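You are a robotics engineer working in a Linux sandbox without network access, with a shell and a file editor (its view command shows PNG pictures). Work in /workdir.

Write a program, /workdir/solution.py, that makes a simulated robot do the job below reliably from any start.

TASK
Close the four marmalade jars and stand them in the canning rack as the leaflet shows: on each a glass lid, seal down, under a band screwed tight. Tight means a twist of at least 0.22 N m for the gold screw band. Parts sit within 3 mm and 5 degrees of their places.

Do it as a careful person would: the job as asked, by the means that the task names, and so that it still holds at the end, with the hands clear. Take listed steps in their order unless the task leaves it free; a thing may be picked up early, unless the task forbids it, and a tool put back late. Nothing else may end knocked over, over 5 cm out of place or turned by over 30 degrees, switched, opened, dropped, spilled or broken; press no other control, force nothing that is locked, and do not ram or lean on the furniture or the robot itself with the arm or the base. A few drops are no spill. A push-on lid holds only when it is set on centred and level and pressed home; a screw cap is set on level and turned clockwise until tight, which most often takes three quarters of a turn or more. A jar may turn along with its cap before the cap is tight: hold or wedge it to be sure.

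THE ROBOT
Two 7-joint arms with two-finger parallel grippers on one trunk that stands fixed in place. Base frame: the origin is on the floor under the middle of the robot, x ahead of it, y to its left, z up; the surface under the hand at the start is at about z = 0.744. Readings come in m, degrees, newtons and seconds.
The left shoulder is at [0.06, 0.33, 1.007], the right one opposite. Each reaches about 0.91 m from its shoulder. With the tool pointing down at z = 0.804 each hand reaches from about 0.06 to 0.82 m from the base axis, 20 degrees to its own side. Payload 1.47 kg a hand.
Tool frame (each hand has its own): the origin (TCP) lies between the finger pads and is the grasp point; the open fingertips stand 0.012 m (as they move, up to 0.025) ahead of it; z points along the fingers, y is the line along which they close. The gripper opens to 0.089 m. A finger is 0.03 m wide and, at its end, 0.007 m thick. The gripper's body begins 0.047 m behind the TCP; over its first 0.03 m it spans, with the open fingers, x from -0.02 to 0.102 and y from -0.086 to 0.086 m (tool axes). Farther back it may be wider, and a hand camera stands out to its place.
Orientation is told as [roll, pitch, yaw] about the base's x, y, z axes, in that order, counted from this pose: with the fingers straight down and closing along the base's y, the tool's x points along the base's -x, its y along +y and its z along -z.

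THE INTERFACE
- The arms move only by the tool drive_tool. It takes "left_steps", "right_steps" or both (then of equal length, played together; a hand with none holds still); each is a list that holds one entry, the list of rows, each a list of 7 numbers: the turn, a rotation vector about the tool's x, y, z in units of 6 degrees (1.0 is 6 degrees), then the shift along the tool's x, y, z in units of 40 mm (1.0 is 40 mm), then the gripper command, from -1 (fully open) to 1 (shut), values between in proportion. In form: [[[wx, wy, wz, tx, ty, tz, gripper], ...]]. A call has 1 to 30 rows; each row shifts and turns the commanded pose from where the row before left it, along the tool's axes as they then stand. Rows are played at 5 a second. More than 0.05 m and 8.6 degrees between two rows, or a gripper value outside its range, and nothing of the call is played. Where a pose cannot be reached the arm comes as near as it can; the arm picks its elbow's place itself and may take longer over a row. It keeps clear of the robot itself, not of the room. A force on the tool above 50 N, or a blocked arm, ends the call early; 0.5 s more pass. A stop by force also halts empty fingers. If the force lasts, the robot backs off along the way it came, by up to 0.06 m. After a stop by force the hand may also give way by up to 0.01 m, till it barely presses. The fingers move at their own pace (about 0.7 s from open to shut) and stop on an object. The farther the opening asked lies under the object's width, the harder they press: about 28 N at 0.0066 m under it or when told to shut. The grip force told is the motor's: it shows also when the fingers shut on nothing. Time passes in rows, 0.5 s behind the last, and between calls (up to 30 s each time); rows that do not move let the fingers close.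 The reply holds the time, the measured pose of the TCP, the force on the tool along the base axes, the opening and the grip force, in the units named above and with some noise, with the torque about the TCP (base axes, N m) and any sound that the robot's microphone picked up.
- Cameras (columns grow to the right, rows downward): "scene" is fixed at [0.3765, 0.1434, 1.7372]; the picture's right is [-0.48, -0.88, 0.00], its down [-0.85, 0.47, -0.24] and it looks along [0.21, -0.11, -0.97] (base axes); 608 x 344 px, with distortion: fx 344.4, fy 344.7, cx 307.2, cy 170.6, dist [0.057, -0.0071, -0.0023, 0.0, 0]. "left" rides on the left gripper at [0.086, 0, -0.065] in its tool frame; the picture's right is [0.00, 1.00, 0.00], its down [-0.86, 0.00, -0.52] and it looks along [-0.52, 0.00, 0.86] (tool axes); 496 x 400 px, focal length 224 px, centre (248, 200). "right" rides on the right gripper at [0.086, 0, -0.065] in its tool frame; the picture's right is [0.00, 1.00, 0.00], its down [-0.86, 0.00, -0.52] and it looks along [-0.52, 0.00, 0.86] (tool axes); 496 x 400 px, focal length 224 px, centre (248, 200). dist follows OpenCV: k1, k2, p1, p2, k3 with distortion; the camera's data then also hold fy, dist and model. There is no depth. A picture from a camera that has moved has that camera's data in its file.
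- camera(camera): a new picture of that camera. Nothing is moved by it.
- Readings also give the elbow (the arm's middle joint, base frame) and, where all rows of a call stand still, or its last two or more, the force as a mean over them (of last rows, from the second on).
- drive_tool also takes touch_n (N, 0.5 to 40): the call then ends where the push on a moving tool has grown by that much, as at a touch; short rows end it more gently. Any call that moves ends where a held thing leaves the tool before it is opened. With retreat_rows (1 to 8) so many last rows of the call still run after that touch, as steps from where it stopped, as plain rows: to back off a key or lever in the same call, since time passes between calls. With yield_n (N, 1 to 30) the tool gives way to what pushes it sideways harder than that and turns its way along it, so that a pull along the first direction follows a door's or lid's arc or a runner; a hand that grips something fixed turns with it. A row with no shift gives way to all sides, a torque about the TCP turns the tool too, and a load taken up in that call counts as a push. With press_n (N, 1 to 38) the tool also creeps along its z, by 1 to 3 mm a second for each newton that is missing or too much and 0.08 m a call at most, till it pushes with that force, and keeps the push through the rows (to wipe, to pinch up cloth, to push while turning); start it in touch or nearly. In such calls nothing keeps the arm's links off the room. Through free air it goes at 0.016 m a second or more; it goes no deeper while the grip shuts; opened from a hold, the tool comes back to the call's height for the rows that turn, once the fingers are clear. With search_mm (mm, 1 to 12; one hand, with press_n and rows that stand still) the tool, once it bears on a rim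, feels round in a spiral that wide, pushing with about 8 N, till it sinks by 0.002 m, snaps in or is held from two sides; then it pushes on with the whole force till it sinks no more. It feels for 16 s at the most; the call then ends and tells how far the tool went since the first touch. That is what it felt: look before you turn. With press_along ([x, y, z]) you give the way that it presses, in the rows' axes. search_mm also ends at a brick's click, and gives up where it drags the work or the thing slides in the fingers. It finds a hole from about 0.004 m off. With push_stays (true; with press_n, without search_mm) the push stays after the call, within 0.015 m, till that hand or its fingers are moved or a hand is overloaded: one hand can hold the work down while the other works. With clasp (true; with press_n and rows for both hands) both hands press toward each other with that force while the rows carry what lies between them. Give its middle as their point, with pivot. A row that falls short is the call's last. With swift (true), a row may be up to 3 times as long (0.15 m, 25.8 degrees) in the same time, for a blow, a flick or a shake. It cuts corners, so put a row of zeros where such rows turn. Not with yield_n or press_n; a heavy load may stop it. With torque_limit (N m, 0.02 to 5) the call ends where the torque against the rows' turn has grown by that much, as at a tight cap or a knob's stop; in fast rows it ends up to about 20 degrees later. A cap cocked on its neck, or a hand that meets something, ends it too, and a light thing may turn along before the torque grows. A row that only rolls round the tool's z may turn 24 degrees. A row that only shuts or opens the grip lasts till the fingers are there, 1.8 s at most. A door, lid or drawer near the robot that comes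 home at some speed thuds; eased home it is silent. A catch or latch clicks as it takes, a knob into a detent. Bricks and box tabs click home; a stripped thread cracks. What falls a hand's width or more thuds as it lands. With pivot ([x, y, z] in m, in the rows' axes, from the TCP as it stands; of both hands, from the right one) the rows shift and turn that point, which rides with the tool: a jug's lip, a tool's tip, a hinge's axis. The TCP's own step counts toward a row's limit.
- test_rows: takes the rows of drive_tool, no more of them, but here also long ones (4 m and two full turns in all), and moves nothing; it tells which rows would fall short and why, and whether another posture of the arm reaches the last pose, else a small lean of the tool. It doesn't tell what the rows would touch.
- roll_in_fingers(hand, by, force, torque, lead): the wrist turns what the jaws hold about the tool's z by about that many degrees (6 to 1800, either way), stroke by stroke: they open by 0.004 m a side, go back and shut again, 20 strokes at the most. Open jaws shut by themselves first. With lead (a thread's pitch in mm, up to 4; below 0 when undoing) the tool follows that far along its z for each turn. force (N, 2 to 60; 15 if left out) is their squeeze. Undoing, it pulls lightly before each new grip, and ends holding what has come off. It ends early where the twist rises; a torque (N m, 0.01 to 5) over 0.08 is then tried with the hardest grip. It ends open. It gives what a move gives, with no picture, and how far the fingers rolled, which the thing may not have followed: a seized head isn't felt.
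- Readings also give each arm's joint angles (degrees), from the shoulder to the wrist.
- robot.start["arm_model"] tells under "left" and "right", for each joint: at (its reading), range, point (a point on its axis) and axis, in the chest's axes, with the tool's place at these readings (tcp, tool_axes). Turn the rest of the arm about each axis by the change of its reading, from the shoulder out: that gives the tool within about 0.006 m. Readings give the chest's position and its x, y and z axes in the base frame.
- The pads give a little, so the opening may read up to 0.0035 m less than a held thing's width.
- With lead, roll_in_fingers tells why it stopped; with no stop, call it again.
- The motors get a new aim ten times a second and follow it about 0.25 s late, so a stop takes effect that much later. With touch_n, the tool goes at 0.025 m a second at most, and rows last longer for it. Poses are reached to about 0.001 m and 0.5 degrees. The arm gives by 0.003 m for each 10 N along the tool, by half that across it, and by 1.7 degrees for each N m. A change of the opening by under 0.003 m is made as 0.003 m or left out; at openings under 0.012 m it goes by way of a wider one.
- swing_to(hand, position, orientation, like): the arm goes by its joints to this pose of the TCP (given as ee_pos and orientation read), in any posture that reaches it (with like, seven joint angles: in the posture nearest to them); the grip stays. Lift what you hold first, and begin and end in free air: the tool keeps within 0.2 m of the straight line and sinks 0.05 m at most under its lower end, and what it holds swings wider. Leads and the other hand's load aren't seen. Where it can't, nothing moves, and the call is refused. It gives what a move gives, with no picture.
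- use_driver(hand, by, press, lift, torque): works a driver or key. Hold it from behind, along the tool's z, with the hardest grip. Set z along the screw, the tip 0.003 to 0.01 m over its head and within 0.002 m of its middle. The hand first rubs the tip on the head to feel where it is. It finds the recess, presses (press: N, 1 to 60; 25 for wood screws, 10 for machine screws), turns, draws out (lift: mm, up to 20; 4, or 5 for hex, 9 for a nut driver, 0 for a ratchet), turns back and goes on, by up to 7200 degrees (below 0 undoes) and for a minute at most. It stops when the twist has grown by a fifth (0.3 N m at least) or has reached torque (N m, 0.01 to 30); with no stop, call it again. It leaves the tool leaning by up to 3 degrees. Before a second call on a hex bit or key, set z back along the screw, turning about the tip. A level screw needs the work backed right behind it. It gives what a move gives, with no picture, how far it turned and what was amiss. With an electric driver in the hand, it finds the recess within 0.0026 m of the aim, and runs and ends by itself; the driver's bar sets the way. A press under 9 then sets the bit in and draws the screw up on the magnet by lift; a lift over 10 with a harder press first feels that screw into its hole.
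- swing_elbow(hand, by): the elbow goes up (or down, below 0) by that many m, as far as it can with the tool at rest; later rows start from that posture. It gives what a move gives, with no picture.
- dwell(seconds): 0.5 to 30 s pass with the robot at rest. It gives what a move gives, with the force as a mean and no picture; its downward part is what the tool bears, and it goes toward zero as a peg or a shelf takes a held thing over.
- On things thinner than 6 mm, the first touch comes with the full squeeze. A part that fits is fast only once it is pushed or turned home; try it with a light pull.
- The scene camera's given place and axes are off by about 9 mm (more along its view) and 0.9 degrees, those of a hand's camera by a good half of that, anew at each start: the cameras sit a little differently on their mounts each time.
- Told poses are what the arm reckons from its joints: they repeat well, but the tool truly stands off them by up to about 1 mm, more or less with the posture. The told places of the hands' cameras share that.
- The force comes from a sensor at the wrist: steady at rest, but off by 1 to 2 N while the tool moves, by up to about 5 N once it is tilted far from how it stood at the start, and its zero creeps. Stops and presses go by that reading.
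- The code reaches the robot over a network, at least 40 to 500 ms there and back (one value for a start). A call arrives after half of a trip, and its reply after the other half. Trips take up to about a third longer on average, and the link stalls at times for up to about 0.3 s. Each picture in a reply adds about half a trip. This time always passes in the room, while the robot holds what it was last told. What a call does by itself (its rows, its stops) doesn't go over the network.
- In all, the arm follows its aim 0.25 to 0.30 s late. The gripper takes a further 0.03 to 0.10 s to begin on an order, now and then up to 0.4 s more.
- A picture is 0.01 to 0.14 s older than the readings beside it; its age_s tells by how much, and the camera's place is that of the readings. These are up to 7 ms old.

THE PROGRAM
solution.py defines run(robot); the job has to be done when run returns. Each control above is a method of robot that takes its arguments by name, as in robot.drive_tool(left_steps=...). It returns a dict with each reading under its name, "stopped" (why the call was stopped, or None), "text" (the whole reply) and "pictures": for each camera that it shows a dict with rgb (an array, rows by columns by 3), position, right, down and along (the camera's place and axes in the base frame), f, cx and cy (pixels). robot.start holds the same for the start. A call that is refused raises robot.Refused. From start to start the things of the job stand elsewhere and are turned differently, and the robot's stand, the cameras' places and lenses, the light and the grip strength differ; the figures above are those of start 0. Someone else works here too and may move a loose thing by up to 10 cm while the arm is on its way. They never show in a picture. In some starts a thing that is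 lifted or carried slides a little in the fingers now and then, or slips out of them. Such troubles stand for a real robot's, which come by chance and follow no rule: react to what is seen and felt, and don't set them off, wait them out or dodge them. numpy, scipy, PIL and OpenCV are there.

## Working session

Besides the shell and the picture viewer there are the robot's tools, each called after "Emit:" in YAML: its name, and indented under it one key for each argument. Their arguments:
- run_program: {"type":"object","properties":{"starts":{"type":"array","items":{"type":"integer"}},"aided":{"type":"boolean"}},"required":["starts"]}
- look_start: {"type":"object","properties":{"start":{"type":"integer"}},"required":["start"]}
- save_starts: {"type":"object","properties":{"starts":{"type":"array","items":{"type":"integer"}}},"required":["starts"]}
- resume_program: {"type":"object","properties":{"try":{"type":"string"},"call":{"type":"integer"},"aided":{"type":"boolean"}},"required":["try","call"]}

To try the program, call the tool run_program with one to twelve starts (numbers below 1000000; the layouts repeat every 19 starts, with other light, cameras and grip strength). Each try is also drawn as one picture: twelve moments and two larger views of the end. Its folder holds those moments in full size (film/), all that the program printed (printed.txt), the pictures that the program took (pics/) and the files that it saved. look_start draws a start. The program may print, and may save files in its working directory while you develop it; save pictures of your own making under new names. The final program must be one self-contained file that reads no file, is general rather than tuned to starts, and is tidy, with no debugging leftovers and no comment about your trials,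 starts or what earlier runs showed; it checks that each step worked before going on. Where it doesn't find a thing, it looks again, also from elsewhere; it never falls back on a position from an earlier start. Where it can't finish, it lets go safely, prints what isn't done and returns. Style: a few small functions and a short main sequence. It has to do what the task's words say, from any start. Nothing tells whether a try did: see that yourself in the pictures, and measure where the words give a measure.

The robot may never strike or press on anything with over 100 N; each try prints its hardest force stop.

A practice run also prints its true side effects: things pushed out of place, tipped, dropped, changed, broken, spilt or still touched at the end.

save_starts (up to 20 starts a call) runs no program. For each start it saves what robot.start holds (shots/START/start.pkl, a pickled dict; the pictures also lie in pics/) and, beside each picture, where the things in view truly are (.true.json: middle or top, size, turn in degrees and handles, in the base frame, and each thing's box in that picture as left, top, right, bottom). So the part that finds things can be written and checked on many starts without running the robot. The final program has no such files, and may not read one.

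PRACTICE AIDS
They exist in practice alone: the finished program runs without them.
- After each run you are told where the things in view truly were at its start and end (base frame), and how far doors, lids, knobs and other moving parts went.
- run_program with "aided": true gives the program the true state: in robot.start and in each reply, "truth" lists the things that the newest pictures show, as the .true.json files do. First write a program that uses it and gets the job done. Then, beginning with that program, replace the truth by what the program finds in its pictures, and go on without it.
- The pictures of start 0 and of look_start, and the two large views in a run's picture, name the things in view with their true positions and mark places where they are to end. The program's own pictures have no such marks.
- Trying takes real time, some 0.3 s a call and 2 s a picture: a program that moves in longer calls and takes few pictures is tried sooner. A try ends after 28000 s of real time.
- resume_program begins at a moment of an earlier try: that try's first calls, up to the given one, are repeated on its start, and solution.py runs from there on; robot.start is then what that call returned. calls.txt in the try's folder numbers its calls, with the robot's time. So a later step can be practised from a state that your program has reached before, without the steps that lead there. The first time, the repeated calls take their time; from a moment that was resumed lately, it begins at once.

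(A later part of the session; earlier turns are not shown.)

Emit:
run_program:
  starts: [0,1,2,9,10,11,12,13,14,16,17,18]
  aided: true

```text
start 0: the program ran to its end; ended at 922 s after 548 calls; force stops 0; side effects: none; picture: runs/016_start0/film.png
truly, at the start (base frame, m): canning rack middle [0.706, -0.036, 0.771], turned -96.0 degrees; marmalade jar middle [0.775, 0.25, 0.784], turned -106.0 degrees; glass jar lid middle [0.531, 0.021, 0.751], turned -80.0 degrees; marmalade jar middle [0.739, 0.13, 0.784], turned -102.0 degrees; glass jar lid middle [0.641, 0.142, 0.751], turned -110.0 degrees; marmalade jar middle [0.702, -0.222, 0.784], turned -84.0 degrees; glass jar lid middle [0.451, 0.034, 0.751], turned -117.0 degrees; marmalade jar middle [0.795, -0.227, 0.784], turned -73.0 degrees; glass jar lid middle [0.669, 0.272, 0.751], turned -103.0 degrees; gold screw band middle [0.528, -0.057, 0.755], turned -96.0 degrees; gold screw band middle [0.598, -0.209, 0.755], turned -94.0 degrees; gold screw band middle [0.564, -0.313, 0.755], turned -84.0 degrees; gold screw band middle [0.443, -0.089, 0.755], turned -77.0 degrees
truly, at the end (base frame, m): canning rack middle [0.706, -0.036, 0.771], turned -96.0 degrees; marmalade jar middle [0.654, -0.077, 0.788], turned 81.0 degrees; glass jar lid middle [0.748, -0.087, 0.83], turned 109.0 degrees; marmalade jar middle [0.748, -0.087, 0.788], turned 131.0 degrees; glass jar lid middle [0.664, 0.016, 0.83], turned 92.0 degrees; marmalade jar middle [0.758, 0.006, 0.788], turned -135.0 degrees; glass jar lid middle [0.758, 0.007, 0.83], turned -173.0 degrees; marmalade jar middle [0.665, 0.016, 0.788], turned 162.0 degrees; glass jar lid middle [0.653, -0.076, 0.83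], turned 124.0 degrees; gold screw band middle [0.748, -0.087, 0.828], turned -17.0 degrees; gold screw band middle [0.665, 0.016, 0.828], turned 19.0 degrees; gold screw band middle [0.654, -0.077, 0.828], turned 50.0 degrees; gold screw band middle [0.758, 0.006, 0.828], turned 121.0 degrees
stand_in_rack: the closed jar slipped out of the fingers
stand_in_rack: the jar had to be taken again
put_on_lid: the lid slipped out of the fingers
All four jars are closed and stand in the rack.

start 1: the program ran to its end; ended at 914 s after 545 calls; force stops 0; side effects: none; picture: runs/016_start1/film.png
truly, at the start (base frame, m): canning rack middle [0.709, -0.073, 0.761], turned -99.0 degrees; marmalade jar middle [0.892, 0.177, 0.773], turned -118.0 degrees; glass jar lid middle [0.516, -0.003, 0.74], turned -103.0 degrees; marmalade jar middle [0.77, 0.107, 0.773], turned -125.0 degrees; glass jar lid middle [0.669, 0.104, 0.74], turned -114.0 degrees; marmalade jar middle [0.719, -0.259, 0.773], turned -89.0 degrees; glass jar lid middle [0.569, 0.07, 0.74], turned -85.0 degrees; marmalade jar middle [0.704, -0.354, 0.773], turned -87.0 degrees; glass jar lid middle [0.683, 0.235, 0.74], turned -64.0 degrees; gold screw band middle [0.501, -0.097, 0.744], turned -102.0 degrees; gold screw band middle [0.611, -0.228, 0.744], turned -107.0 degrees; gold screw band middle [0.59, -0.369, 0.744], turned -89.0 degrees; gold screw band middle [0.476, -0.181, 0.744], turned -85.0 degrees
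truly, at the end (base frame, m): canning rack middle [0.709, -0.073, 0.761], turned -99.0 degrees; marmalade jar middle [0.67, -0.02, 0.777], turned 81.0 degrees; glass jar lid middle [0.763, -0.034, 0.819], turned 121.0 degrees; marmalade jar middle [0.749, -0.127, 0.777], turned 71.0 degrees; glass jar lid middle [0.669, -0.019, 0.819], turned 122.0 degrees; marmalade jar middle [0.763, -0.035, 0.777], turned -159.0 degrees; glass jar lid middle [0.749, -0.127, 0.819], turned 131.0 degrees; marmalade jar middle [0.657, -0.112, 0.777], turned -114.0 degrees; glass jar lid middle [0.656, -0.112, 0.819], turned 154.0 degrees; gold screw band middle [0.749, -0.127, 0.817], turned -6.0 degrees; gold screw band middle [0.67, -0.02, 0.817], turned 41.0 degrees; gold screw band middle [0.657, -0.112, 0.817], turned 35.0 degrees; gold screw band middle [0.763, -0.035, 0.817], turned 42.0 degrees
put_on_band: the band is not between the fingers
put_on_band: the band is not where it was
fetch_jar: the jar slipped out of the fingers
All four jars are closed and stand in the rack.

start 2: the program ran to its end; ended at 926 s after 488 calls; force stops 0; side effects: none; picture: runs/016_start2/film.png
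truly, at the start (base frame, m): canning rack middle [0.691, 0.004, 0.76], turned -89.0 degrees; marmalade jar middle [0.759, 0.308, 0.773], turned -135.0 degrees; glass jar lid middle [0.518, 0.033, 0.74], turned -74.0 degrees; marmalade jar middle [0.727, 0.181, 0.773], turned -93.0 degrees; glass jar lid middle [0.642, 0.19, 0.74], turned -56.0 degrees; marmalade jar middle [0.786, -0.173, 0.773], turned -58.0 degrees; glass jar lid middle [0.527, 0.118, 0.74], turned -94.0 degrees; marmalade jar middle [0.753, -0.31, 0.773], turned -83.0 degrees; glass jar lid middle [0.646, 0.313, 0.74], turned -63.0 degrees; gold screw band middle [0.481, -0.05, 0.744], turned -89.0 degrees; gold screw band middle [0.67, -0.171, 0.744], turned -79.0 degrees; gold screw band middle [0.601, -0.255, 0.744], turned -101.0 degrees; gold screw band middle [0.459, -0.131, 0.744], turned -100.0 degrees
truly, at the end (base frame, m): canning rack middle [0.691, 0.004, 0.76], turned -89.0 degrees; marmalade jar middle [0.645, 0.051, 0.777], turned 53.0 degrees; glass jar lid middle [0.738, -0.043, 0.819], turned 104.0 degrees; marmalade jar middle [0.738, 0.052, 0.777], turned 101.0 degrees; glass jar lid middle [0.644, 0.052, 0.819], turned 176.0 degrees; marmalade jar middle [0.738, -0.043, 0.777], turned -165.0 degrees; glass jar lid middle [0.738, 0.052, 0.819], turned 126.0 degrees; marmalade jar middle [0.645, -0.044, 0.777], turned -177.0 degrees; glass jar lid middle [0.645, -0.043, 0.819], turned 168.0 degrees; gold screw band middle [0.738, 0.052, 0.817], turned 45.0 degrees; gold screw band middle [0.645, -0.044, 0.817], turned 54.0 degrees; gold screw band middle [0.645, 0.051, 0.817], turned 35.0 degrees; gold screw band middle [0.738, -0.043, 0.817], turned 16.0 degrees
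All four jars are closed and stand in the rack.

start 9: the program ran to its end; ended at 866 s after 498 calls; force stops 0; side effects: none; picture: runs/016_start9/film.png
truly, at the start (base frame, m): canning rack middle [0.69, 0.023, 0.773], turned -96.0 degrees; marmalade jar middle [0.727, 0.338, 0.786], turned -80.0 degrees; glass jar lid middle [0.52, 0.077, 0.753], turned -103.0 degrees; marmalade jar middle [0.774, 0.224, 0.786], turned -125.0 degrees; glass jar lid middle [0.674, 0.193, 0.753], turned -85.0 degrees; marmalade jar middle [0.784, -0.17, 0.786], turned -83.0 degrees; glass jar lid middle [0.55, 0.241, 0.753], turned -121.0 degrees; marmalade jar middle [0.723, -0.268, 0.786], turned -104.0 degrees; glass jar lid middle [0.63, 0.29, 0.753], turned -94.0 degrees; gold screw band middle [0.515, -0.038, 0.757], turned -87.0 degrees; gold screw band middle [0.654, -0.156, 0.757], turned -110.0 degrees; gold screw band middle [0.623, -0.282, 0.757], turned -111.0 degrees; gold screw band middle [0.53, -0.165, 0.757], turned -117.0 degrees
truly, at the end (base frame, m): canning rack middle [0.69, 0.023, 0.773], turned -96.0 degrees; marmalade jar middle [0.639, -0.02, 0.79], turned 100.0 degrees; glass jar lid middle [0.742, 0.065, 0.832], turned 62.0 degrees; marmalade jar middle [0.743, 0.065, 0.79], turned 34.0 degrees; glass jar lid middle [0.648, 0.075, 0.832], turned 146.0 degrees; marmalade jar middle [0.649, 0.075, 0.79], turned -176.0 degrees; glass jar lid middle [0.731, -0.03, 0.832], turned 105.0 degrees; marmalade jar middle [0.732, -0.03, 0.79], turned 167.0 degrees; glass jar lid middle [0.639, -0.02, 0.832], turned 136.0 degrees; gold screw band middle [0.732, -0.03, 0.829], turned 99.0 degrees; gold screw band middle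 [0.649, 0.075, 0.829], turned 27.0 degrees; gold screw band middle [0.639, -0.02, 0.829], turned 17.0 degrees; gold screw band middle [0.743, 0.065, 0.829], turned -13.0 degrees
fetch_jar: the jar is not where it was
All four jars are closed and stand in the rack.

start 10: the program ran to its end; ended at 895 s after 494 calls; force stops 0; side effects: none; picture: runs/016_start10/film.png
truly, at the start (base frame, m): canning rack middle [0.665, -0.023, 0.764], turned -89.0 degrees; marmalade jar middle [0.747, 0.257, 0.776], turned -84.0 degrees; glass jar lid middle [0.493, 0.006, 0.743], turned -79.0 degrees; marmalade jar middle [0.75, 0.149, 0.776], turned -127.0 degrees; glass jar lid middle [0.655, 0.162, 0.743], turned -98.0 degrees; marmalade jar middle [0.715, -0.206, 0.776], turned -80.0 degrees; glass jar lid middle [0.5, 0.083, 0.743], turned -91.0 degrees; marmalade jar middle [0.784, -0.318, 0.776], turned -55.0 degrees; glass jar lid middle [0.557, 0.284, 0.743], turned -109.0 degrees; gold screw band middle [0.467, -0.069, 0.747], turned -97.0 degrees; gold screw band middle [0.623, -0.2, 0.747], turned -87.0 degrees; gold screw band middle [0.611, -0.299, 0.747], turned -65.0 degrees; gold screw band middle [0.539, -0.209, 0.747], turned -94.0 degrees
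truly, at the end (base frame, m): canning rack middle [0.665, -0.023, 0.764], turned -89.0 degrees; marmalade jar middle [0.619, 0.023, 0.78], turned 103.0 degrees; glass jar lid middle [0.713, -0.07, 0.822], turned 88.0 degrees; marmalade jar middle [0.713, -0.069, 0.78], turned 58.0 degrees; glass jar lid middle [0.62, 0.024, 0.822], turned 133.0 degrees; marmalade jar middle [0.712, 0.024, 0.78], turned -171.0 degrees; glass jar lid middle [0.712, 0.024, 0.822], turned 139.0 degrees; marmalade jar middle [0.618, -0.071, 0.78], turned -166.0 degrees; glass jar lid middle [0.618, -0.071, 0.822], turned 93.0 degrees; gold screw band middle [0.712, 0.024, 0.82], turned 43.0 degrees; gold screw band middle [0.619, 0.023, 0.82], turned 55.0 degrees; gold screw band middle [0.618, -0.071, 0.82], turned 27.0 degrees; gold screw band middle [0.713, -0.069, 0.82], turned 43.0 degrees
All four jars are closed and stand in the rack.

start 11: the program ran to its end; ended at 950 s after 482 calls; force stops 0; side effects: none; picture: runs/016_start11/film.png
truly, at the start (base frame, m): canning rack middle [0.694, -0.012, 0.774], turned -97.0 degrees; marmalade jar middle [0.84, 0.271, 0.786], turned -97.0 degrees; glass jar lid middle [0.512, 0.05, 0.753], turned -125.0 degrees; marmalade jar middle [0.731, 0.184, 0.786], turned -77.0 degrees; glass jar lid middle [0.603, 0.175, 0.753], turned -89.0 degrees; marmalade jar middle [0.727, -0.19, 0.786], turned -73.0 degrees; glass jar lid middle [0.517, 0.149, 0.753], turned -111.0 degrees; marmalade jar middle [0.719, -0.305, 0.786], turned -76.0 degrees; glass jar lid middle [0.563, 0.256, 0.753], turned -113.0 degrees; gold screw band middle [0.507, -0.046, 0.757], turned -114.0 degrees; gold screw band middle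 [0.596, -0.176, 0.757], turned -95.0 degrees; gold screw band middle [0.577, -0.272, 0.757], turned -112.0 degrees; gold screw band middle [0.493, -0.167, 0.757], turned -74.0 degrees
truly, at the end (base frame, m): canning rack middle [0.694, -0.011, 0.774], turned -97.0 degrees; marmalade jar middle [0.84, 0.271, 0.786], turned -97.0 degrees; glass jar lid middle [0.747, 0.029, 0.832], turned 85.0 degrees; marmalade jar middle [0.669, 0.156, 0.786], turned -77.0 degrees; glass jar lid middle [0.603, 0.175, 0.753], turned -89.0 degrees; marmalade jar middle [0.747, 0.03, 0.79], turned -173.0 degrees; marmalade jar middle [0.455, -0.06, 0.774], turned -167.0 degrees; glass jar lid middle [0.563, 0.256, 0.753], turned -113.0 degrees; gold screw band middle [0.517, -0.043, 0.757], turned -117.0 degrees; gold screw band middle [0.464, -0.098, 0.774], turned 13.0 degrees; gold screw band middle [0.577, -0.272, 0.757], turned -112.0 degrees; gold screw band middle [0.747, 0.03, 0.83], turned 56.0 degrees; leaflet middle [0.964, -0.106, 0.879], turned -97.0 degrees
fetch_jar: the jar is not where it was
stand_in_rack: the closed jar slipped out of the fingers
stand_in_rack: a closed jar is not to be seen
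stand_in_rack: a closed jar is not to be seen
stand_in_rack: a closed jar is not to be seen
stand_in_rack: a closed jar is not to be seen
Not done: gave up on stand_in_rack; 1 of 4 jars are closed and in the rack.

start 12: the program ran to its end; ended at 1011 s after 506 calls; force stops 0; side effects: none; picture: runs/016_start12/film.png
truly, at the start (base frame, m): canning rack middle [0.682, 0.009, 0.767], turned -95.0 degrees; marmalade jar middle [0.661, 0.32, 0.779], turned -82.0 degrees; glass jar lid middle [0.489, 0.033, 0.746], turned -90.0 degrees; marmalade jar middle [0.722, 0.219, 0.779], turned -78.0 degrees; glass jar lid middle [0.647, 0.198, 0.746], turned -99.0 degrees; marmalade jar middle [0.739, -0.167, 0.779], turned -95.0 degrees; glass jar lid middle [0.49, 0.104, 0.746], turned -86.0 degrees; marmalade jar middle [0.792, -0.262, 0.779], turned -90.0 degrees; glass jar lid middle [0.553, 0.196, 0.746], turned -84.0 degrees; gold screw band middle [0.486, -0.044, 0.75], turned -100.0 degrees; gold screw band middle [0.628, -0.175, 0.75], turned -69.0 degrees; gold screw band middle [0.611, -0.283, 0.75], turned -116.0 degrees; gold screw band middle [0.499, -0.19, 0.75], turned -79.0 degrees
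truly, at the end (base frame, m): canning rack middle [0.682, 0.009, 0.767], turned -95.0 degrees; marmalade jar middle [0.639, 0.059, 0.783], turned 109.0 degrees; glass jar lid middle [0.734, 0.052, 0.825], turned 147.0 degrees; marmalade jar middle [0.733, 0.052, 0.783], turned 108.0 degrees; glass jar lid middle [0.631, -0.034, 0.825], turned 97.0 degrees; marmalade jar middle [0.724, -0.042, 0.783], turned 130.0 degrees; glass jar lid middle [0.724, -0.042, 0.825], turned 107.0 degrees; marmalade jar middle [0.632, -0.035, 0.783], turned 178.0 degrees; glass jar lid middle [0.639, 0.059, 0.825], turned 154.0 degrees; gold screw band middle [0.724, -0.042, 0.823], turned -48.0 degrees; gold screw band middle [0.639, 0.059, 0.823], turned 79.0 degrees; gold screw band middle [0.632, -0.035, 0.823], turned 17.0 degrees; gold screw band middle [0.733, 0.052, 0.823], turned 54.0 degrees
put_on_band: the band is not between the fingers
put_on_band: the band is not where it was
All four jars are closed and stand in the rack.

start 13: the program ran to its end; ended at 846 s after 502 calls; force stops 0; side effects: none; picture: runs/016_start13/film.png
truly, at the start (base frame, m): canning rack middle [0.697, -0.041, 0.76], turned -91.0 degrees; marmalade jar middle [0.711, 0.252, 0.773], turned -139.0 degrees; glass jar lid middle [0.544, 0.026, 0.74], turned -108.0 degrees; marmalade jar middle [0.733, 0.133, 0.773], turned -94.0 degrees; glass jar lid middle [0.629, 0.165, 0.74], turned -81.0 degrees; marmalade jar middle [0.685, -0.212, 0.773], turned -72.0 degrees; glass jar lid middle [0.461, 0.118, 0.74], turned -84.0 degrees; marmalade jar middle [0.688, -0.334, 0.773], turned -101.0 degrees; glass jar lid middle [0.558, 0.223, 0.74], turned -87.0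 degrees; gold screw band middle [0.465, -0.031, 0.744], turned -97.0 degrees; gold screw band middle [0.598, -0.207, 0.744], turned -88.0 degrees; gold screw band middle [0.509, -0.303, 0.744], turned -62.0 degrees; gold screw band middle [0.485, -0.173, 0.744], turned -126.0 degrees
truly, at the end (base frame, m): canning rack middle [0.697, -0.041, 0.76], turned -91.0 degrees; marmalade jar middle [0.649, -0.087, 0.777], turned -17.0 degrees; glass jar lid middle [0.649, -0.086, 0.819], turned 10.0 degrees; marmalade jar middle [0.744, -0.088, 0.777], turned 99.0 degrees; glass jar lid middle [0.652, 0.008, 0.819], turned 147.0 degrees; marmalade jar middle [0.745, 0.006, 0.777], turned 154.0 degrees; glass jar lid middle [0.744, 0.006, 0.819], turned 149.0 degrees; marmalade jar middle [0.652, 0.008, 0.777], turned 171.0 degrees; glass jar lid middle [0.744, -0.089, 0.819], turned 137.0 degrees; gold screw band middle [0.745, 0.006, 0.817], turned 41.0 degrees; gold screw band middle [0.652, 0.008, 0.817], turned 48.0 degrees; gold screw band middle [0.649, -0.087, 0.817], turned 7.0 degrees; gold screw band middle [0.744, -0.088, 0.817], turned 4.0 degrees
All four jars are closed and stand in the rack.

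start 14: the program ran to its end; ended at 940 s after 488 calls; force stops 0; side effects: none; picture: runs/016_start14/film.png
truly, at the start (base frame, m): canning rack middle [0.724, -0.065, 0.763], turned -82.0 degrees; marmalade jar middle [0.73, 0.243, 0.776], turned -79.0 degrees; glass jar lid middle [0.544, -0.002, 0.743], turned -70.0 degrees; marmalade jar middle [0.829, 0.117, 0.776], turned -106.0 degrees; glass jar lid middle [0.731, 0.113, 0.743], turned -83.0 degrees; marmalade jar middle [0.734, -0.255, 0.776], turned -91.0 degrees; glass jar lid middle [0.459, 0.02, 0.743], turned -64.0 degrees; marmalade jar middle [0.757, -0.374, 0.776], turned -90.0 degrees; glass jar lid middle [0.537, 0.194, 0.743], turned -96.0 degrees; gold screw band middle [0.523, -0.118, 0.747], turned -60.0 degrees; gold screw band middle [0.628, -0.246, 0.747], turned -75.0 degrees; gold screw band middle [0.518, -0.301, 0.747], turned -78.0 degrees; gold screw band middle [0.541, -0.201, 0.747], turned -87.0 degrees
truly, at the end (base frame, m): canning rack middle [0.724, -0.065, 0.763], turned -82.0 degrees; marmalade jar middle [0.779, -0.105, 0.78], turned 98.0 degrees; glass jar lid middle [0.764, -0.012, 0.822], turned 125.0 degrees; marmalade jar middle [0.673, -0.024, 0.78], turned 89.0 degrees; glass jar lid middle [0.684, -0.118, 0.822], turned 92.0 degrees; marmalade jar middle [0.764, -0.011, 0.78], turned 167.0 degrees; glass jar lid middle [0.673, -0.024, 0.822], turned 93.0 degrees; marmalade jar middle [0.684, -0.118, 0.78], turned 173.0 degrees; glass jar lid middle [0.778, -0.106, 0.822], turned 117.0 degrees; gold screw band middle [0.764, -0.011, 0.819], turned 63.0 degrees; gold screw band middle [0.684, -0.118, 0.819], turned 44.0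 degrees; gold screw band middle [0.673, -0.024, 0.819], turned 42.0 degrees; gold screw band middle [0.779, -0.105, 0.819], turned 36.0 degrees
All four jars are closed and stand in the rack.

start 16: the program ran to its end; ended at 1078 s after 620 calls; force stops 0; side effects: none; picture: runs/016_start16/film.png
truly, at the start (base frame, m): canning rack middle [0.68, -0.015, 0.773], turned -90.0 degrees; marmalade jar middle [0.695, 0.289, 0.785], turned -96.0 degrees; glass jar lid middle [0.478, 0.045, 0.752], turned -106.0 degrees; marmalade jar middle [0.707, 0.196, 0.785], turned -115.0 degrees; glass jar lid middle [0.606, 0.152, 0.752], turned -75.0 degrees; marmalade jar middle [0.747, -0.182, 0.785], turned -78.0 degrees; glass jar lid middle [0.52, 0.152, 0.752], turned -99.0 degrees; marmalade jar middle [0.803, -0.277, 0.785], turned -92.0 degrees; glass jar lid middle [0.526, 0.266, 0.752], turned -89.0 degrees; gold screw band middle [0.501, -0.034, 0.756], turned -89.0 degrees; gold screw band middle [0.625, -0.19, 0.756], turned -111.0 degrees; gold screw band middle [0.598, -0.275, 0.756], turned -88.0 degrees; gold screw band middle [0.496, -0.188, 0.756], turned -52.0 degrees
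truly, at the end (base frame, m): canning rack middle [0.68, -0.01, 0.773], turned -91.0 degrees; marmalade jar middle [0.728, -0.058, 0.789], turned 79.0 degrees; glass jar lid middle [0.727, 0.036, 0.831], turned 123.0 degrees; marmalade jar middle [0.727, 0.036, 0.789], turned 104.0 degrees; glass jar lid middle [0.633, 0.037, 0.831], turned 163.0 degrees; marmalade jar middle [0.489, -0.237, 0.774], turned -145.0 degrees; glass jar lid middle [0.727, -0.057, 0.831], turned 114.0 degrees; marmalade jar middle [0.634, 0.037, 0.789], turned -175.0 degrees; glass jar lid middle [0.526, 0.266, 0.752], turned -89.0 degrees; gold screw band middle [0.501, -0.034, 0.756], turned -89.0 degrees; gold screw band middle [0.634, 0.037, 0.829], turned 47.0 degrees; gold screw band middle [0.728, -0.058, 0.829], turned 36.0 degrees; gold screw band middle [0.727, 0.036, 0.829], turned 80.0 degrees
fetch_jar: the jar slipped out of the fingers
put_on_lid: the lid is not between the fingers
put_on_lid: the lid is not where it was
put_on_band: the band is not where it was
put_on_band: the fingers met something on their way to the band
fetch_jar: the jar is not where it was
fetch_jar: the jar is not where it was
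fetch_jar: the jar is not where it was
fetch_jar: the jar is not where it was
fetch_jar: the jar is not where it was
Not done: gave up on fetch_jar; 3 of 4 jars are closed and in the rack.

start 17: the program ran to its end; ended at 579 s after 305 calls; force stops 0; side effects: none; picture: runs/016_start17/film.png
truly, at the start (base frame, m): canning rack middle [0.656, -0.007, 0.764], turned -89.0 degrees; marmalade jar middle [0.788, 0.276, 0.776], turned -92.0 degrees; glass jar lid middle [0.5, 0.026, 0.743], turned -80.0 degrees; marmalade jar middle [0.691, 0.178, 0.776], turned -129.0 degrees; glass jar lid middle [0.592, 0.17, 0.743], turned -102.0 degrees; marmalade jar middle [0.766, -0.188, 0.776], turned -106.0 degrees; glass jar lid middle [0.406, -0.003, 0.743], turned -60.0 degrees; marmalade jar middle [0.713, -0.286, 0.776], turned -87.0 degrees; glass jar lid middle [0.468, 0.151, 0.743], turned -60.0 degrees; gold screw band middle [0.502, -0.056, 0.747], turned -85.0 degrees; gold screw band middle [0.676, -0.198, 0.747], turned -75.0 degrees; gold screw band middle [0.555, -0.299, 0.747], turned -79.0 degrees; gold screw band middle [0.498, -0.184, 0.747], turned -115.0 degrees
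truly, at the end (base frame, m): canning rack middle [0.656, -0.007, 0.764], turned -89.0 degrees; marmalade jar middle [0.788, 0.276, 0.776], turned -92.0 degrees; glass jar lid middle [0.5, 0.026, 0.743], turned -80.0 degrees; marmalade jar middle [0.703, 0.04, 0.78], turned 59.0 degrees; glass jar lid middle [0.592, 0.17, 0.743], turned -102.0 degrees; marmalade jar middle [0.766, -0.188, 0.776], turned -106.0 degrees; glass jar lid middle [0.703, 0.041, 0.822], turned 137.0 degrees; marmalade jar middle [0.347, 0.003, 0.776], turned -102.0 degrees; glass jar lid middle [0.347, 0.003, 0.818], turned -126.0 degrees; gold screw band middle [0.502, -0.056, 0.747], turned -85.0 degrees; gold screw band middle [0.676, -0.198, 0.747], turned -75.0 degrees; gold screw band middle [0.347, 0.003, 0.816], turned 129.0 degrees; gold screw band middle [0.703, 0.04, 0.82], turned 17.0 degrees
tighten: the closed jar is not where it was
tighten: the closed jar is not where it was
tighten: the closed jar is not where it was
tighten: the closed jar is not where it was
tighten: the closed jar is not where it was
Not done: gave up on tighten; 1 of 4 jars are closed and in the rack.

start 18: the program ran to its end; ended at 882 s after 499 calls; force stops 0; side effects: none; picture: runs/016_start18/film.png
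truly, at the start (base frame, m): canning rack middle [0.728, -0.102, 0.772], turned -99.0 degrees; marmalade jar middle [0.865, 0.177, 0.784], turned -121.0 degrees; glass jar lid middle [0.525, -0.047, 0.751], turned -106.0 degrees; marmalade jar middle [0.737, 0.116, 0.784], turned -127.0 degrees; glass jar lid middle [0.644, 0.094, 0.751], turned -99.0 degrees; marmalade jar middle [0.795, -0.299, 0.784], turned -72.0 degrees; glass jar lid middle [0.506, 0.034, 0.751], turned -73.0 degrees; marmalade jar middle [0.794, -0.413, 0.784], turned -75.0 degrees; glass jar lid middle [0.573, 0.152, 0.751], turned -72.0 degrees; gold screw band middle [0.522, -0.141, 0.755], turned -72.0 degrees; gold screw band middle [0.646, -0.27, 0.755], turned -94.0 degrees; gold screw band middle [0.559, -0.322, 0.755], turned -106.0 degrees; gold screw band middle [0.498, -0.229, 0.755], turned -75.0 degrees
truly, at the end (base frame, m): canning rack middle [0.729, -0.101, 0.772], turned -99.0 degrees; marmalade jar middle [0.676, -0.139, 0.788], turned 66.0 degrees; glass jar lid middle [0.782, -0.061, 0.83], turned 107.0 degrees; marmalade jar middle [0.783, -0.061, 0.788], turned 66.0 degrees; glass jar lid middle [0.676, -0.139, 0.83], turned 122.0 degrees; marmalade jar middle [0.769, -0.154, 0.788], turned -180.0 degrees; glass jar lid middle [0.769, -0.154, 0.83], turned 161.0 degrees; marmalade jar middle [0.69, -0.047, 0.788], turned -166.0 degrees; glass jar lid middle [0.69, -0.047, 0.83], turned 152.0 degrees; gold screw band middle [0.783, -0.061, 0.828], turned 48.0 degrees; gold screw band middle [0.769, -0.154, 0.828], turned 28.0 degrees; gold screw band middle [0.676, -0.139, 0.828], turned 20.0 degrees; gold screw band middle [0.69, -0.047, 0.828], turned 79.0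 degrees
put_on_band: the band slipped out of the fingers
All four jars are closed and stand in the rack.
```

```bash
cd /workdir; ./S 016
```

```text
== 016_start0 ey 0.39 {'jar': (-0.3, 1.1), 'lid': (-0.6, -0.1), 'band': (-0.6, 4.8), 'clos': (-0.1, 0.3)}
    126 r 211.2 put_on_band.set_on_jar [0.3572, 0.0015, 0.8453] [-0. ['the right tool went since the first touch: [-0.0008, 0.0001, -0.0055]']
    170 stand_in_rack: the closed jar slipped out of the fingers | r 284.2 stand_in_rack.lower_into_cup.carry.move [0.358, -0.0023, 0.9013] [0.2, 30.0, -82.2]
    194 stand_in_rack: the jar had to be taken again | r 316.4 stand_in_rack.pick.take.grip.set_fingers [0.3541, -0.0001, 0.8372] [-0.3, 30.3, -132.2]
    488 put_on_lid: the lid slipped out of the fingers | l 745.3 put_on_lid.set_on_jar.carry.move [0.67, 0.2733, 0.8708] [-0.1, -0.1, 84.5]
== 016_start1 ey 0.37 {'jar': (-0.1, 1.0), 'lid': (-0.1, 0.1), 'band': (-0.5, 0.6), 'clos': (0.2, 0.4)}
    114 put_on_band: the band is not between the fingers | r 194.3 put_on_band.set_on_jar.pick.take [0.5007, -0.0966, 0.7594] [0.0, 0.0, -76.9]
    121 put_on_band: the band is not where it was | r 200.4 put_on_band.set_on_jar.pick.confirm.look [0.5008, -0.0969, 0.8679] [0.1, 0.0, -77.4]
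    213 fetch_jar: the jar slipped out of the fingers | r 334.0 fetch_jar.move_to_work_spot.carry.move [0.6966, -0.3549, 0.8383] [0.1, 29.8, 177.8]
== 016_start10 ey 0.37 {'jar': (0.1, 0.4), 'lid': (-0.1, 0.3), 'band': (-0.3, 1.8), 'clos': (-0.2, 0.3)}
== 016_start11 ey 0.45 {'jar': (-0.3, -0.1), 'lid': (-0.4, 0.6), 'band': (-0.9, -0.4), 'clos': (0.5, 0.5)}
    185 fetch_jar: the jar is not where it was | l 346.7 fetch_jar.move_to_work_spot.pick.confirm.look [0.7252, 0.1839, 0.8817] [-0.2, 30.0, 167.6]
    298 stand_in_rack: the closed jar slipped out of the fingers | r 541.9 stand_in_rack.lower_into_cup.carry.move [0.3874, -0.0011, 0.9066] [0.3, 29.5, -80.5]
    352 stand_in_rack: a closed jar is not to be seen | r 645.1 stand_in_rack.current_jar.search.look [0.7595, -0.3491, 0.9665] [-0.1, 30.0, 178.5]
    406 stand_in_rack: a closed jar is not to be seen | r 742.5 stand_in_rack.current_jar.search.look [0.7605, -0.3481, 0.9656] [-0.4, 29.6, 178.4]
    460 stand_in_rack: a closed jar is not to be seen | r 844.1 stand_in_rack.current_jar.search.look [0.7597, -0.3494, 0.9659] [0.1, 29.9, 178.5]
    514 stand_in_rack: a closed jar is not to be seen | r 945.3 stand_in_rack.current_jar.search.look [0.7597, -0.3485, 0.9659] [-0.1, 29.9, 178.5]
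    517 Not done: gave up on stand_in_rack; 1 of 4 jars are closed and in the rack. | l 949.4 back_off.release.set_fingers [0.5002, 0.2999, 0.9472] [-0.2, 0.1, -180.0]
== 016_start12 ey 0.37 {'jar': (0.2, 1.4), 'lid': (0.1, 0.8), 'band': (-0.2, -0.0), 'clos': (0.2, 0.4)}
    113 put_on_band: the band is not between the fingers | r 219.0 put_on_band.set_on_jar.pick.take [0.4857, -0.0439, 0.7662] [0.3, 0.1, -71.2]
    120 put_on_band: the band is not where it was | r 227.6 put_on_band.set_on_jar.pick.confirm.look [0.4861, -0.044, 0.8747] [-0.1, -0.1, -71.2]
== 016_start13 ey 0.37 {'jar': (-0.2, 0.1), 'lid': (-0.2, 0.9), 'band': (-0.2, 4.6), 'clos': (0.5, 0.7)}
    126 r 215.2 put_on_band.set_on_jar [0.3705, 0.0028, 0.835] [-0.4 ['the right tool went since the first touch: [-0.0007, 0.0, -0.0045]']
== 016_start14 ey 0.36 {'jar': (-0.0, 0.4), 'lid': (-0.1, 1.9), 'band': (-0.5, 4.9), 'clos': (-0.1, 0.1)}
    246 r 434.4 put_on_band.set_on_jar [0.3744, 0.0006, 0.8381] [0.0 ['the right tool went since the first touch: [0.0002, 0.0029, -0.0001]']
    367 r 644.2 put_on_band.set_on_jar [0.3722, 0.0009, 0.8378] [0.7 ['the right tool went since the first touch: [-0.0008, -0.0002, -0.0052]']
== 016_start16 ey 0.45 {'jar': (-0.3, 0.6), 'lid': (0.6, 1.6), 'band': (-1.0, 0.0), 'clos': (-0.2, 0.2)}
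    192 fetch_jar: the jar slipped out of the fingers | r 330.6 fetch_jar.move_to_work_spot.carry.move [0.6029, -0.1174, 0.8792] [0.3, 30.1, -145.1]
    225 put_on_lid: the lid is not between the fingers | l 376.1 put_on_lid.set_on_jar.pick.take [0.519, 0.1522, 0.7727] [-0.2, 0.1, 84.3]
    232 put_on_lid: the lid is not where it was | l 383.0 put_on_lid.set_on_jar.pick.confirm.look [0.5195, 0.1522, 0.8792] [-0.2, 0.1, 83.8]
    262 put_on_band: the band is not where it was | r 421.5 put_on_band.set_on_jar.pick.confirm.look [0.6244, -0.1891, 0.879] [-0.3, -0.1, -76.1]
    391 put_on_band: the fingers met something on their way to the band | r 622.0 put_on_band.set_on_jar.pick.lower [0.4407, -0.3044, 0.7881] [0.4, 0.1, -71.2]
    517 fetch_jar: the jar is not where it was | r 812.1 fetch_jar.move_to_work_spot.pick.confirm.look [0.478, -0.2348, 0.8786] [0.1, 29.9, -167.3]
    557 fetch_jar: the jar is not where it was | r 875.3 fetch_jar.move_to_work_spot.pick.confirm.look [0.4789, -0.2323, 0.8777] [0.1, 29.8, -166.8]
    597 fetch_jar: the jar is not where it was | r 940.2 fetch_jar.move_to_work_spot.pick.confirm.look [0.4784, -0.2334, 0.8789] [-0.4, 30.2, -167.2]
    637 fetch_jar: the jar is not where it was | r 1006.5 fetch_jar.move_to_work_spot.pick.confirm.look [0.4786, -0.234, 0.8787] [0.0, 30.2, -166.7]
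    677 fetch_jar: the jar is not where it was | r 1073.6 fetch_jar.move_to_work_spot.pick.confirm.look [0.4788, -0.2334, 0.8792] [-0.2, 30.2, -166.9]
    681 Not done: gave up on fetch_jar; 3 of 4 jars are closed and in the rack. | l 1077.6 back_off.release.set_fingers [0.4999, 0.3007, 0.9434] [0.0, 0.0, -179.9]
== 016_start17 ey 0.38 {'jar': (0.0, 0.2), 'lid': (-0.3, 0.8), 'band': (0.0, 5.0), 'clos': (0.3, 0.3)}
    125 r 233.0 put_on_band.set_on_jar [0.3107, 0.0027, 0.8387] [0.0 ['the right tool went since the first touch: [0.0036, 0.001, -0.0004]']
    272 tighten: the closed jar is not where it was | r 462.6 tighten.hold_jar.confirm.look [0.3682, -0.0769, 0.8886] [-0.1, 29.6, -75.0]
    288 tighten: the closed jar is not where it was | r 490.6 tighten.hold_jar.confirm.look [0.3681, -0.0751, 0.8887] [0.1, 30.2, -74.8]
    304 tighten: the closed jar is not where it was | r 518.5 tighten.hold_jar.confirm.look [0.3682, -0.0755, 0.8877] [0.3, 29.8, -74.7]
    321 tighten: the closed jar is not where it was | r 548.0 tighten.hold_jar.confirm.look [0.3682, -0.0757, 0.8875] [0.2, 30.3, -75.1]
    337 tighten: the closed jar is not where it was | r 575.8 tighten.hold_jar.confirm.look [0.3675, -0.0753, 0.8878] [0.1, 30.1, -74.6]
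    340 Not done: gave up on tighten; 1 of 4 jars are closed and in the rack. | l 578.6 back_off.release.set_fingers [0.3458, 0.0522, 0.8837] [-0.1, -44.9, -90.2]
== 016_start18 ey 0.37 {'jar': (-0.3, 1.2), 'lid': (-0.2, 0.7), 'band': (-0.2, 4.9), 'clos': (-0.0, 0.3)}
    237 put_on_band: the band slipped out of the fingers | r 376.2 put_on_band.set_on_jar.carry.move [0.4997, -0.2294, 0.8776] [0.1, 0.0, -77.2]
    500 r 783.8 put_on_band.set_on_jar [0.4198, 0.0007, 0.846] [-0.5 ['the right tool went since the first touch: [-0.0005, -0.0003, -0.0044]']
== 016_start2 ey 0.36 {'jar': (-0.2, 0.4), 'lid': (-0.2, 1.7), 'band': (-0.5, 4.8), 'clos': (-0.2, 0.1)}
    248 r 433.2 put_on_band.set_on_jar [0.3842, 0.0031, 0.833] [0.0, ['the right tool went since the first touch: [0.0005, 0.0006, -0.0054]']
== 016_start9 ey 0.37 {'jar': (-0.0, 0.4), 'lid': (-0.3, 0.1), 'band': (-0.1, 4.8), 'clos': (-0.0, 0.5)}
    311 fetch_jar: the jar is not where it was | l 488.5 fetch_jar.move_to_work_spot.pick.confirm.look [0.6956, 0.3032, 0.8806] [0.2, 30.0, -136.9]
    499 r 771.5 put_on_band.set_on_jar [0.3782, 0.0012, 0.8454] [-0. ['the right tool went since the first touch: [-0.0015, -0.0011, -0.0049]']
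```

```bash
cd /workdir && for a in "0 170" "0 488" "1 213" "11 298" "16 192" "18 237"; do set -- $a; echo "-- $a"; sed -n "$(($2-4)),$(($2-1))p" runs/016_start$1/log.txt | grep -v -E "^(LOOK|SIGHT)" | sed -E 's/ Tz.* w / w /; s/ ey [^]]*\]//' | cut -c1-210; done
```

```text
-- 0 170
l 279.0 tighten.move [0.3581, 0.064, 0.8739] [0.0, -45.1, -90.8] F [0.0, 0.2, 0.2] w 0.0853  
l 280.4 stand_in_rack.lower_into_cup.make_room.rest.rise.move [0.3573, 0.0635, 0.9242] [0.0, -45.1, -90.8] F [0.0, 0.1, 0.2] w 0.0853  
l 282.7 stand_in_rack.lower_into_cup.make_room.rest [0.5, 0.3003, 0.9441] [0.1, -0.1, -179.9] F [-0.1, 0.1, -0.1] w 0.0853  
r 284.2 stand_in_rack.lower_into_cup.carry.move [0.358, -0.0023, 0.9013] [0.2, 30.0, -82.2] F [0.2, 0.0, 0.0] w 0.018 stopped in row 5 (right hand): the held thing left the tool 
-- 0 488
l 743.5 put_on_lid.set_on_jar.pick.take.grip.set_fingers [0.6694, 0.2729, 0.7722] [0.0, -0.1, 84.5] F [-0.4, 0.3, 0.0] w 0.0477  
l 745.3 put_on_lid.set_on_jar.carry.move [0.67, 0.2733, 0.8708] [-0.1, -0.1, 84.5] F [0.1, 0.4, -0.2] w 0.0084 stopped in row 7 (left hand): the held thing left the tool 
-- 1 213
r 331.8 fetch_jar.move_to_work_spot.pick.take.grip.set_fingers [0.6973, -0.3548, 0.8] [0.2, 30.0, 178.0] F [0.1, 1.3, 0.2] w 0.0557  
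r 334.0 fetch_jar.move_to_work_spot.carry.move [0.6966, -0.3549, 0.8383] [0.1, 29.8, 177.8] F [0.3, 0.3, -2.4] w 0.0039 stopped in row 4 (right hand): the held thing left the tool 
-- 11 298
l 536.0 tighten.move [0.3871, 0.0651, 0.8776] [0.0, -45.1, -90.9] F [0.4, 0.5, -0.8] w 0.0851  
l 537.8 stand_in_rack.lower_into_cup.make_room.rest.rise.move [0.3863, 0.0649, 0.9262] [0.0, -45.1, -90.9] F [0.3, 0.3, -0.7] w 0.0851  
l 540.1 stand_in_rack.lower_into_cup.make_room.rest [0.5007, 0.3006, 0.9468] [0.0, 0.0, 179.9] F [0.4, 0.2, -0.2] w 0.0851  
r 541.9 stand_in_rack.lower_into_cup.carry.move [0.3874, -0.0011, 0.9066] [0.3, 29.5, -80.5] F [-0.2, -0.5, 0.2] w 0.0 stopped in row 6 (right hand): the held thing left the tool 
-- 16 192
r 326.7 fetch_jar.move_to_work_spot.pick.take.grip.set_fingers [0.7417, -0.1847, 0.8101] [-0.1, 29.9, -152.4] F [1.1, 0.1, 0.0] w 0.0558  
r 328.7 fetch_jar.move_to_work_spot.carry.move [0.7412, -0.1843, 0.8797] [-0.1, 29.8, -152.4] F [0.4, 0.2, -3.1] w 0.0558  
r 330.6 fetch_jar.move_to_work_spot.carry.move [0.6029, -0.1174, 0.8792] [0.3, 30.1, -145.1] F [0.5, 0.1, -0.3] w 0.0 stopped in row 6 (right hand): the held thing left the tool 
-- 18 237
r 373.9 put_on_band.set_on_jar.pick.take.grip.set_fingers [0.4993, -0.2293, 0.7724] [0.2, -0.1, -77.2] F [0.0, -0.2, 0.1] w 0.0568  
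r 376.2 put_on_band.set_on_jar.carry.move [0.4997, -0.2294, 0.8776] [0.1, 0.0, -77.2] F [0.4, -0.1, 0.2] w 0.0 stopped in row 8 (right hand): the held thing left the tool 
```

```bash
cd /workdir && sed -n 240,272p runs/016_start17/log.txt | sed -E 's/ ey [^]]*\]//' | cut -c1-200; sed -n 120,128p runs/016_start17/log.txt | sed -E 's/ ey [^]]*\]//' | cut -c1-260;  sed -n 243,247p runs/016_start14/log.txt | sed -E 's/ ey [^]]*\]//' | cut -c1-260
```

```text
r 402.8 put_on_band.set_on_jar.pick.lower.move [0.5552, -0.2986, 0.7948] [0.0, 0.1, -71.6] F [0.2, 0.1, 0.1] Tz 0.0 0.0 w 0.0711  
r 404.2 put_on_band.set_on_jar.pick.lower.move [0.5543, -0.2986, 0.7867] [0.0, 0.1, -71.6] F [0.1, 0.3, -0.1] Tz 0.0 0.0 w 0.0717  
r 406.5 put_on_band.set_on_jar.pick.lower [0.5549, -0.2995, 0.7658] [0.1, 0.0, -71.6] F [0.1, 0.2, 0.1] Tz -0.01 0.0 w 0.0711  
r 407.4 put_on_band.set_on_jar.pick.take [0.5549, -0.2994, 0.7657] [0.1, 0.0, -71.6] F [0.3, 0.2, 0.1] Tz -0.01 0.0 w 0.0711  
LOOK 37 put_on_band.set_on_jar.pick.take ('band', [0.555, -0.299, 0.747], -79.0, 0)
r 409.4 put_on_band.set_on_jar.pick.take.grip.set_fingers [0.5549, -0.2994, 0.7659] [0.1, 0.0, -71.6] F [0.2, 0.1, 0.1] Tz 0.0 0.0 w 0.0564  
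SIGHT ('band', array([ 0.8,  0.2, 27.9]), array([ 0.5,  0. , 28.3]), array([-21.5,  -0.4,  52.4]))
r 411.8 put_on_band.set_on_jar.carry.move [0.5556, -0.299, 0.871] [-0.3, 0.2, -71.5] F [0.4, 0.3, -0.3] Tz 0.0 -0.01 w 0.0564  
r 414.7 put_on_band.set_on_jar.carry.move [0.3651, -0.0573, 0.8692] [-0.1, -0.1, -69.8] F [0.3, 0.1, -0.1] Tz -0.01 0.0 w 0.0564  
r 415.6 put_on_band.set_on_jar.confirm.look [0.3653, -0.0577, 0.8691] [-0.1, -0.1, -69.8] F [0.2, 0.0, -0.3] Tz -0.01 0.0 w 0.0564  
LOOK 38 put_on_band.set_on_jar.confirm.look (' jar', [0.346, 0.0, 0.776], -42.0, 0) (' lid', [0.347, 0.0, 0.818], -67.0, 0) ('band', [0.365, -0.057, 0.851], -77.0, 0)
SIGHT ('band', array([ 0.9,  0. , 27.5]), array([ 0.5,  0. , 28.3]), array([ 0.8,  0.2, 27.9]))
r 418.6 put_on_band.set_on_jar.place.move [0.3472, 0.0006, 0.8699] [0.4, 0.1, -69.9] F [0.2, -0.1, 0.1] Tz -0.01 0.0 w 0.0564  
r 420.0 put_on_band.set_on_jar.place.lower.move [0.3466, -0.0015, 0.8687] [-0.2, -0.2, -69.9] F [0.3, 0.1, -0.3] Tz 0.0 0.0 w 0.0564  
r 421.3 put_on_band.set_on_jar.place.lower.move [0.3466, -0.0001, 0.861] [-0.2, -0.2, -69.9] F [0.3, 0.2, 0.1] Tz 0.0 0.0 w 0.0564  
r 423.9 put_on_band.set_on_jar.place.lower [0.3471, 0.0008, 0.8399] [-0.1, 0.0, -69.8] F [-0.2, 1.7, 0.5] Tz 0.0 0.01 w 0.0561 stopped in row 9 (right hand): the force on the tool changed by as much a
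PLACE ('band', np.float64(0.0), array([3.466e+02, 1.000e-01, 8.116e+02]), array([ 0.2,  1.1, -0. ]))
r 425.0 put_on_band.set_on_jar.release.set_fingers [0.3471, -0.0001, 0.8396] [-0.1, -0.1, -69.8] F [0.3, 0.1, 0.0] Tz 0.0 0.0 w 0.0699  
r 427.9 run_band_down.move [0.3465, 0.0003, 0.8375] [-0.1, -0.1, -2.8] F [0.2, 0.1, 0.2] Tz 0.0 0.0 w 0.0699  
r 429.6 run_band_down.grip.set_fingers [0.3467, 0.0004, 0.8378] [-0.2, -0.1, -2.9] F [-0.1, 0.5, 0.2] Tz 0.0 -0.01 w 0.0552  
r 433.6 run_band_down [0.3479, 0.0005, 0.8344] [-0.2, 0.0, 100.8] F [0.6, -1.3, 5.5] Tz 0.0 0.04 w 0.0552  
r 435.1 run_band_down.release.set_fingers [0.3478, 0.0004, 0.8343] [-0.1, 0.0, 100.9] F [0.4, -0.1, 0.4] Tz 0.0 0.0 w 0.0705  
r 439.2 run_band_down.move [0.3463, -0.0, 0.8328] [0.0, 0.0, -123.5] F [-0.1, -0.1, 0.1] Tz -0.01 0.01 w 0.0705  
r 443.1 run_band_down.move [0.3464, 0.0005, 0.8341] [0.1, 0.0, -2.8] F [0.5, 0.2, 0.2] Tz 0.0 0.01 w 0.0705  
r 444.8 run_band_down.grip.set_fingers [0.3464, 0.0004, 0.8342] [0.1, 0.0, -2.8] F [0.5, 0.2, 0.2] Tz -0.01 0.01 w 0.0567  
r 448.7 run_band_down [0.3469, 0.0013, 0.831] [-0.3, -0.2, 101.0] F [-0.5, 1.0, 3.4] Tz 0.0 0.01 w 0.0567  
r 449.9 run_band_down.release.set_fingers [0.347, -0.0, 0.8284] [0.2, -0.3, 100.8] F [0.4, 0.1, 0.5] Tz -0.01 0.0 w 0.0696  
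r 451.4 run_band_down.rise.move [0.346, 0.0002, 0.8879] [-0.3, -0.3, 100.9] F [0.1, 0.1, 0.1] Tz 0.0 0.0 w 0.0699  
r 457.2 tighten.hold_jar.move [0.3683, -0.077, 0.8886] [-0.1, 29.7, -75.0] F [0.2, 0.2, 0.3] Tz 0.0 0.02 w 0.0777  
l 461.7 tighten.hold_jar.move [0.347, 0.0514, 0.8834] [-0.2, -44.9, -89.7] F [-1.5, -0.5, 0.3] Tz 0.19 0.02 w 0.0849  
r 462.6 tighten.hold_jar.confirm.look [0.3682, -0.0769, 0.8886] [-0.1, 29.6, -75.0] F [0.1, 0.0, -0.1] Tz 0.18 0.01 w 0.078  
LOOK 39 tighten.hold_jar.confirm.look (' jar', [0.347, 0.003, 0.776], -102.0, 0) (' lid', [0.347, 0.003, 0.818], -126.0, 0) ('band', [0.347, 0.003, 0.816], 129.0, 0)
PRINT tighten: the closed jar is not where it was
r 210.4 put_on_band.set_on_jar.place.move [0.3067, 0.0012, 0.8695] [0.0, -0.1, -69.9] F [0.3, -0.3, 0.0] Tz -0.01 0.0 w 0.0552  
r 211.7 put_on_band.set_on_jar.place.lower.move [0.307, -0.0001, 0.8686] [0.0, -0.1, -69.9] F [0.2, -0.2, 0.0] Tz 0.0 0.0 w 0.0552  
r 213.1 put_on_band.set_on_jar.place.lower.move [0.3066, 0.0009, 0.8595] [0.0, -0.1, -69.9] F [0.0, -0.2, 0.0] Tz 0.0 0.0 w 0.0552  
r 215.3 put_on_band.set_on_jar.place.lower [0.3074, 0.0015, 0.8441] [0.0, -0.1, -69.9] F [0.2, 0.0, -0.3] Tz 0.0 0.01 w 0.0552 stopped in row 8 (right hand): the force on the tool changed by as much as was asked 
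PLACE ('band', np.float64(5.0), array([3.071e+02, 6.000e-01, 8.116e+02]), array([0.4, 0.8, 5. ]))
r 233.0 put_on_band.set_on_jar [0.3107, 0.0027, 0.8387] [0.0, 0.1, -69.2] F [-0.9, 1.3, 0.7] Tz 0.01 -0.03 w 0.0549  ['the right tool went since the first touch: [0.0036, 0.001, -0.0004]']
r 234.1 put_on_band.set_on_jar.release.set_fingers [0.3107, 0.0026, 0.8387] [0.0, 0.1, -69.2] F [0.0, 0.3, 0.0] Tz 0.01 0.0 w 0.0705  
r 237.1 run_band_down.move [0.3074, 0.0007, 0.8364] [0.1, 0.1, 0.7] F [0.2, -0.1, 0.1] Tz 0.0 -0.01 w 0.0705  
r 238.9 run_band_down.grip.set_fingers [0.3077, 0.0011, 0.8369] [0.1, 0.1, 0.6] F [0.0, 0.1, 0.1] Tz 0.01 0.0 w 0.0564  
r 414.1 put_on_band.set_on_jar.place.lower.move [0.3748, -0.0019, 0.8588] [0.3, 0.1, -70.1] F [0.6, -0.8, 0.0] Tz 0.0 0.0 w 0.0552  
r 416.4 put_on_band.set_on_jar.place.lower [0.3739, -0.002, 0.8431] [0.3, 0.1, -70.1] F [0.7, -0.8, -0.2] Tz 0.0 0.0 w 0.0552 stopped in row 8 (right hand): the force on the tool changed by as much as was asked 
PLACE ('band', np.float64(4.5), array([373.9,  -1.2, 810.8]), array([ 0. , -0.4,  4.5]))
r 434.4 put_on_band.set_on_jar [0.3744, 0.0006, 0.8381] [0.0, 0.0, -70.5] F [-1.8, -1.6, 2.2] Tz -0.01 0.01 w 0.0552  ['the right tool went since the first touch: [0.0002, 0.0029, -0.0001]']
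r 435.5 put_on_band.set_on_jar.release.set_fingers [0.3761, 0.0015, 0.8376] [0.5, 0.1, -70.5] F [0.6, -0.8, -0.3] Tz 0.0 0.0 w 0.0704  
```

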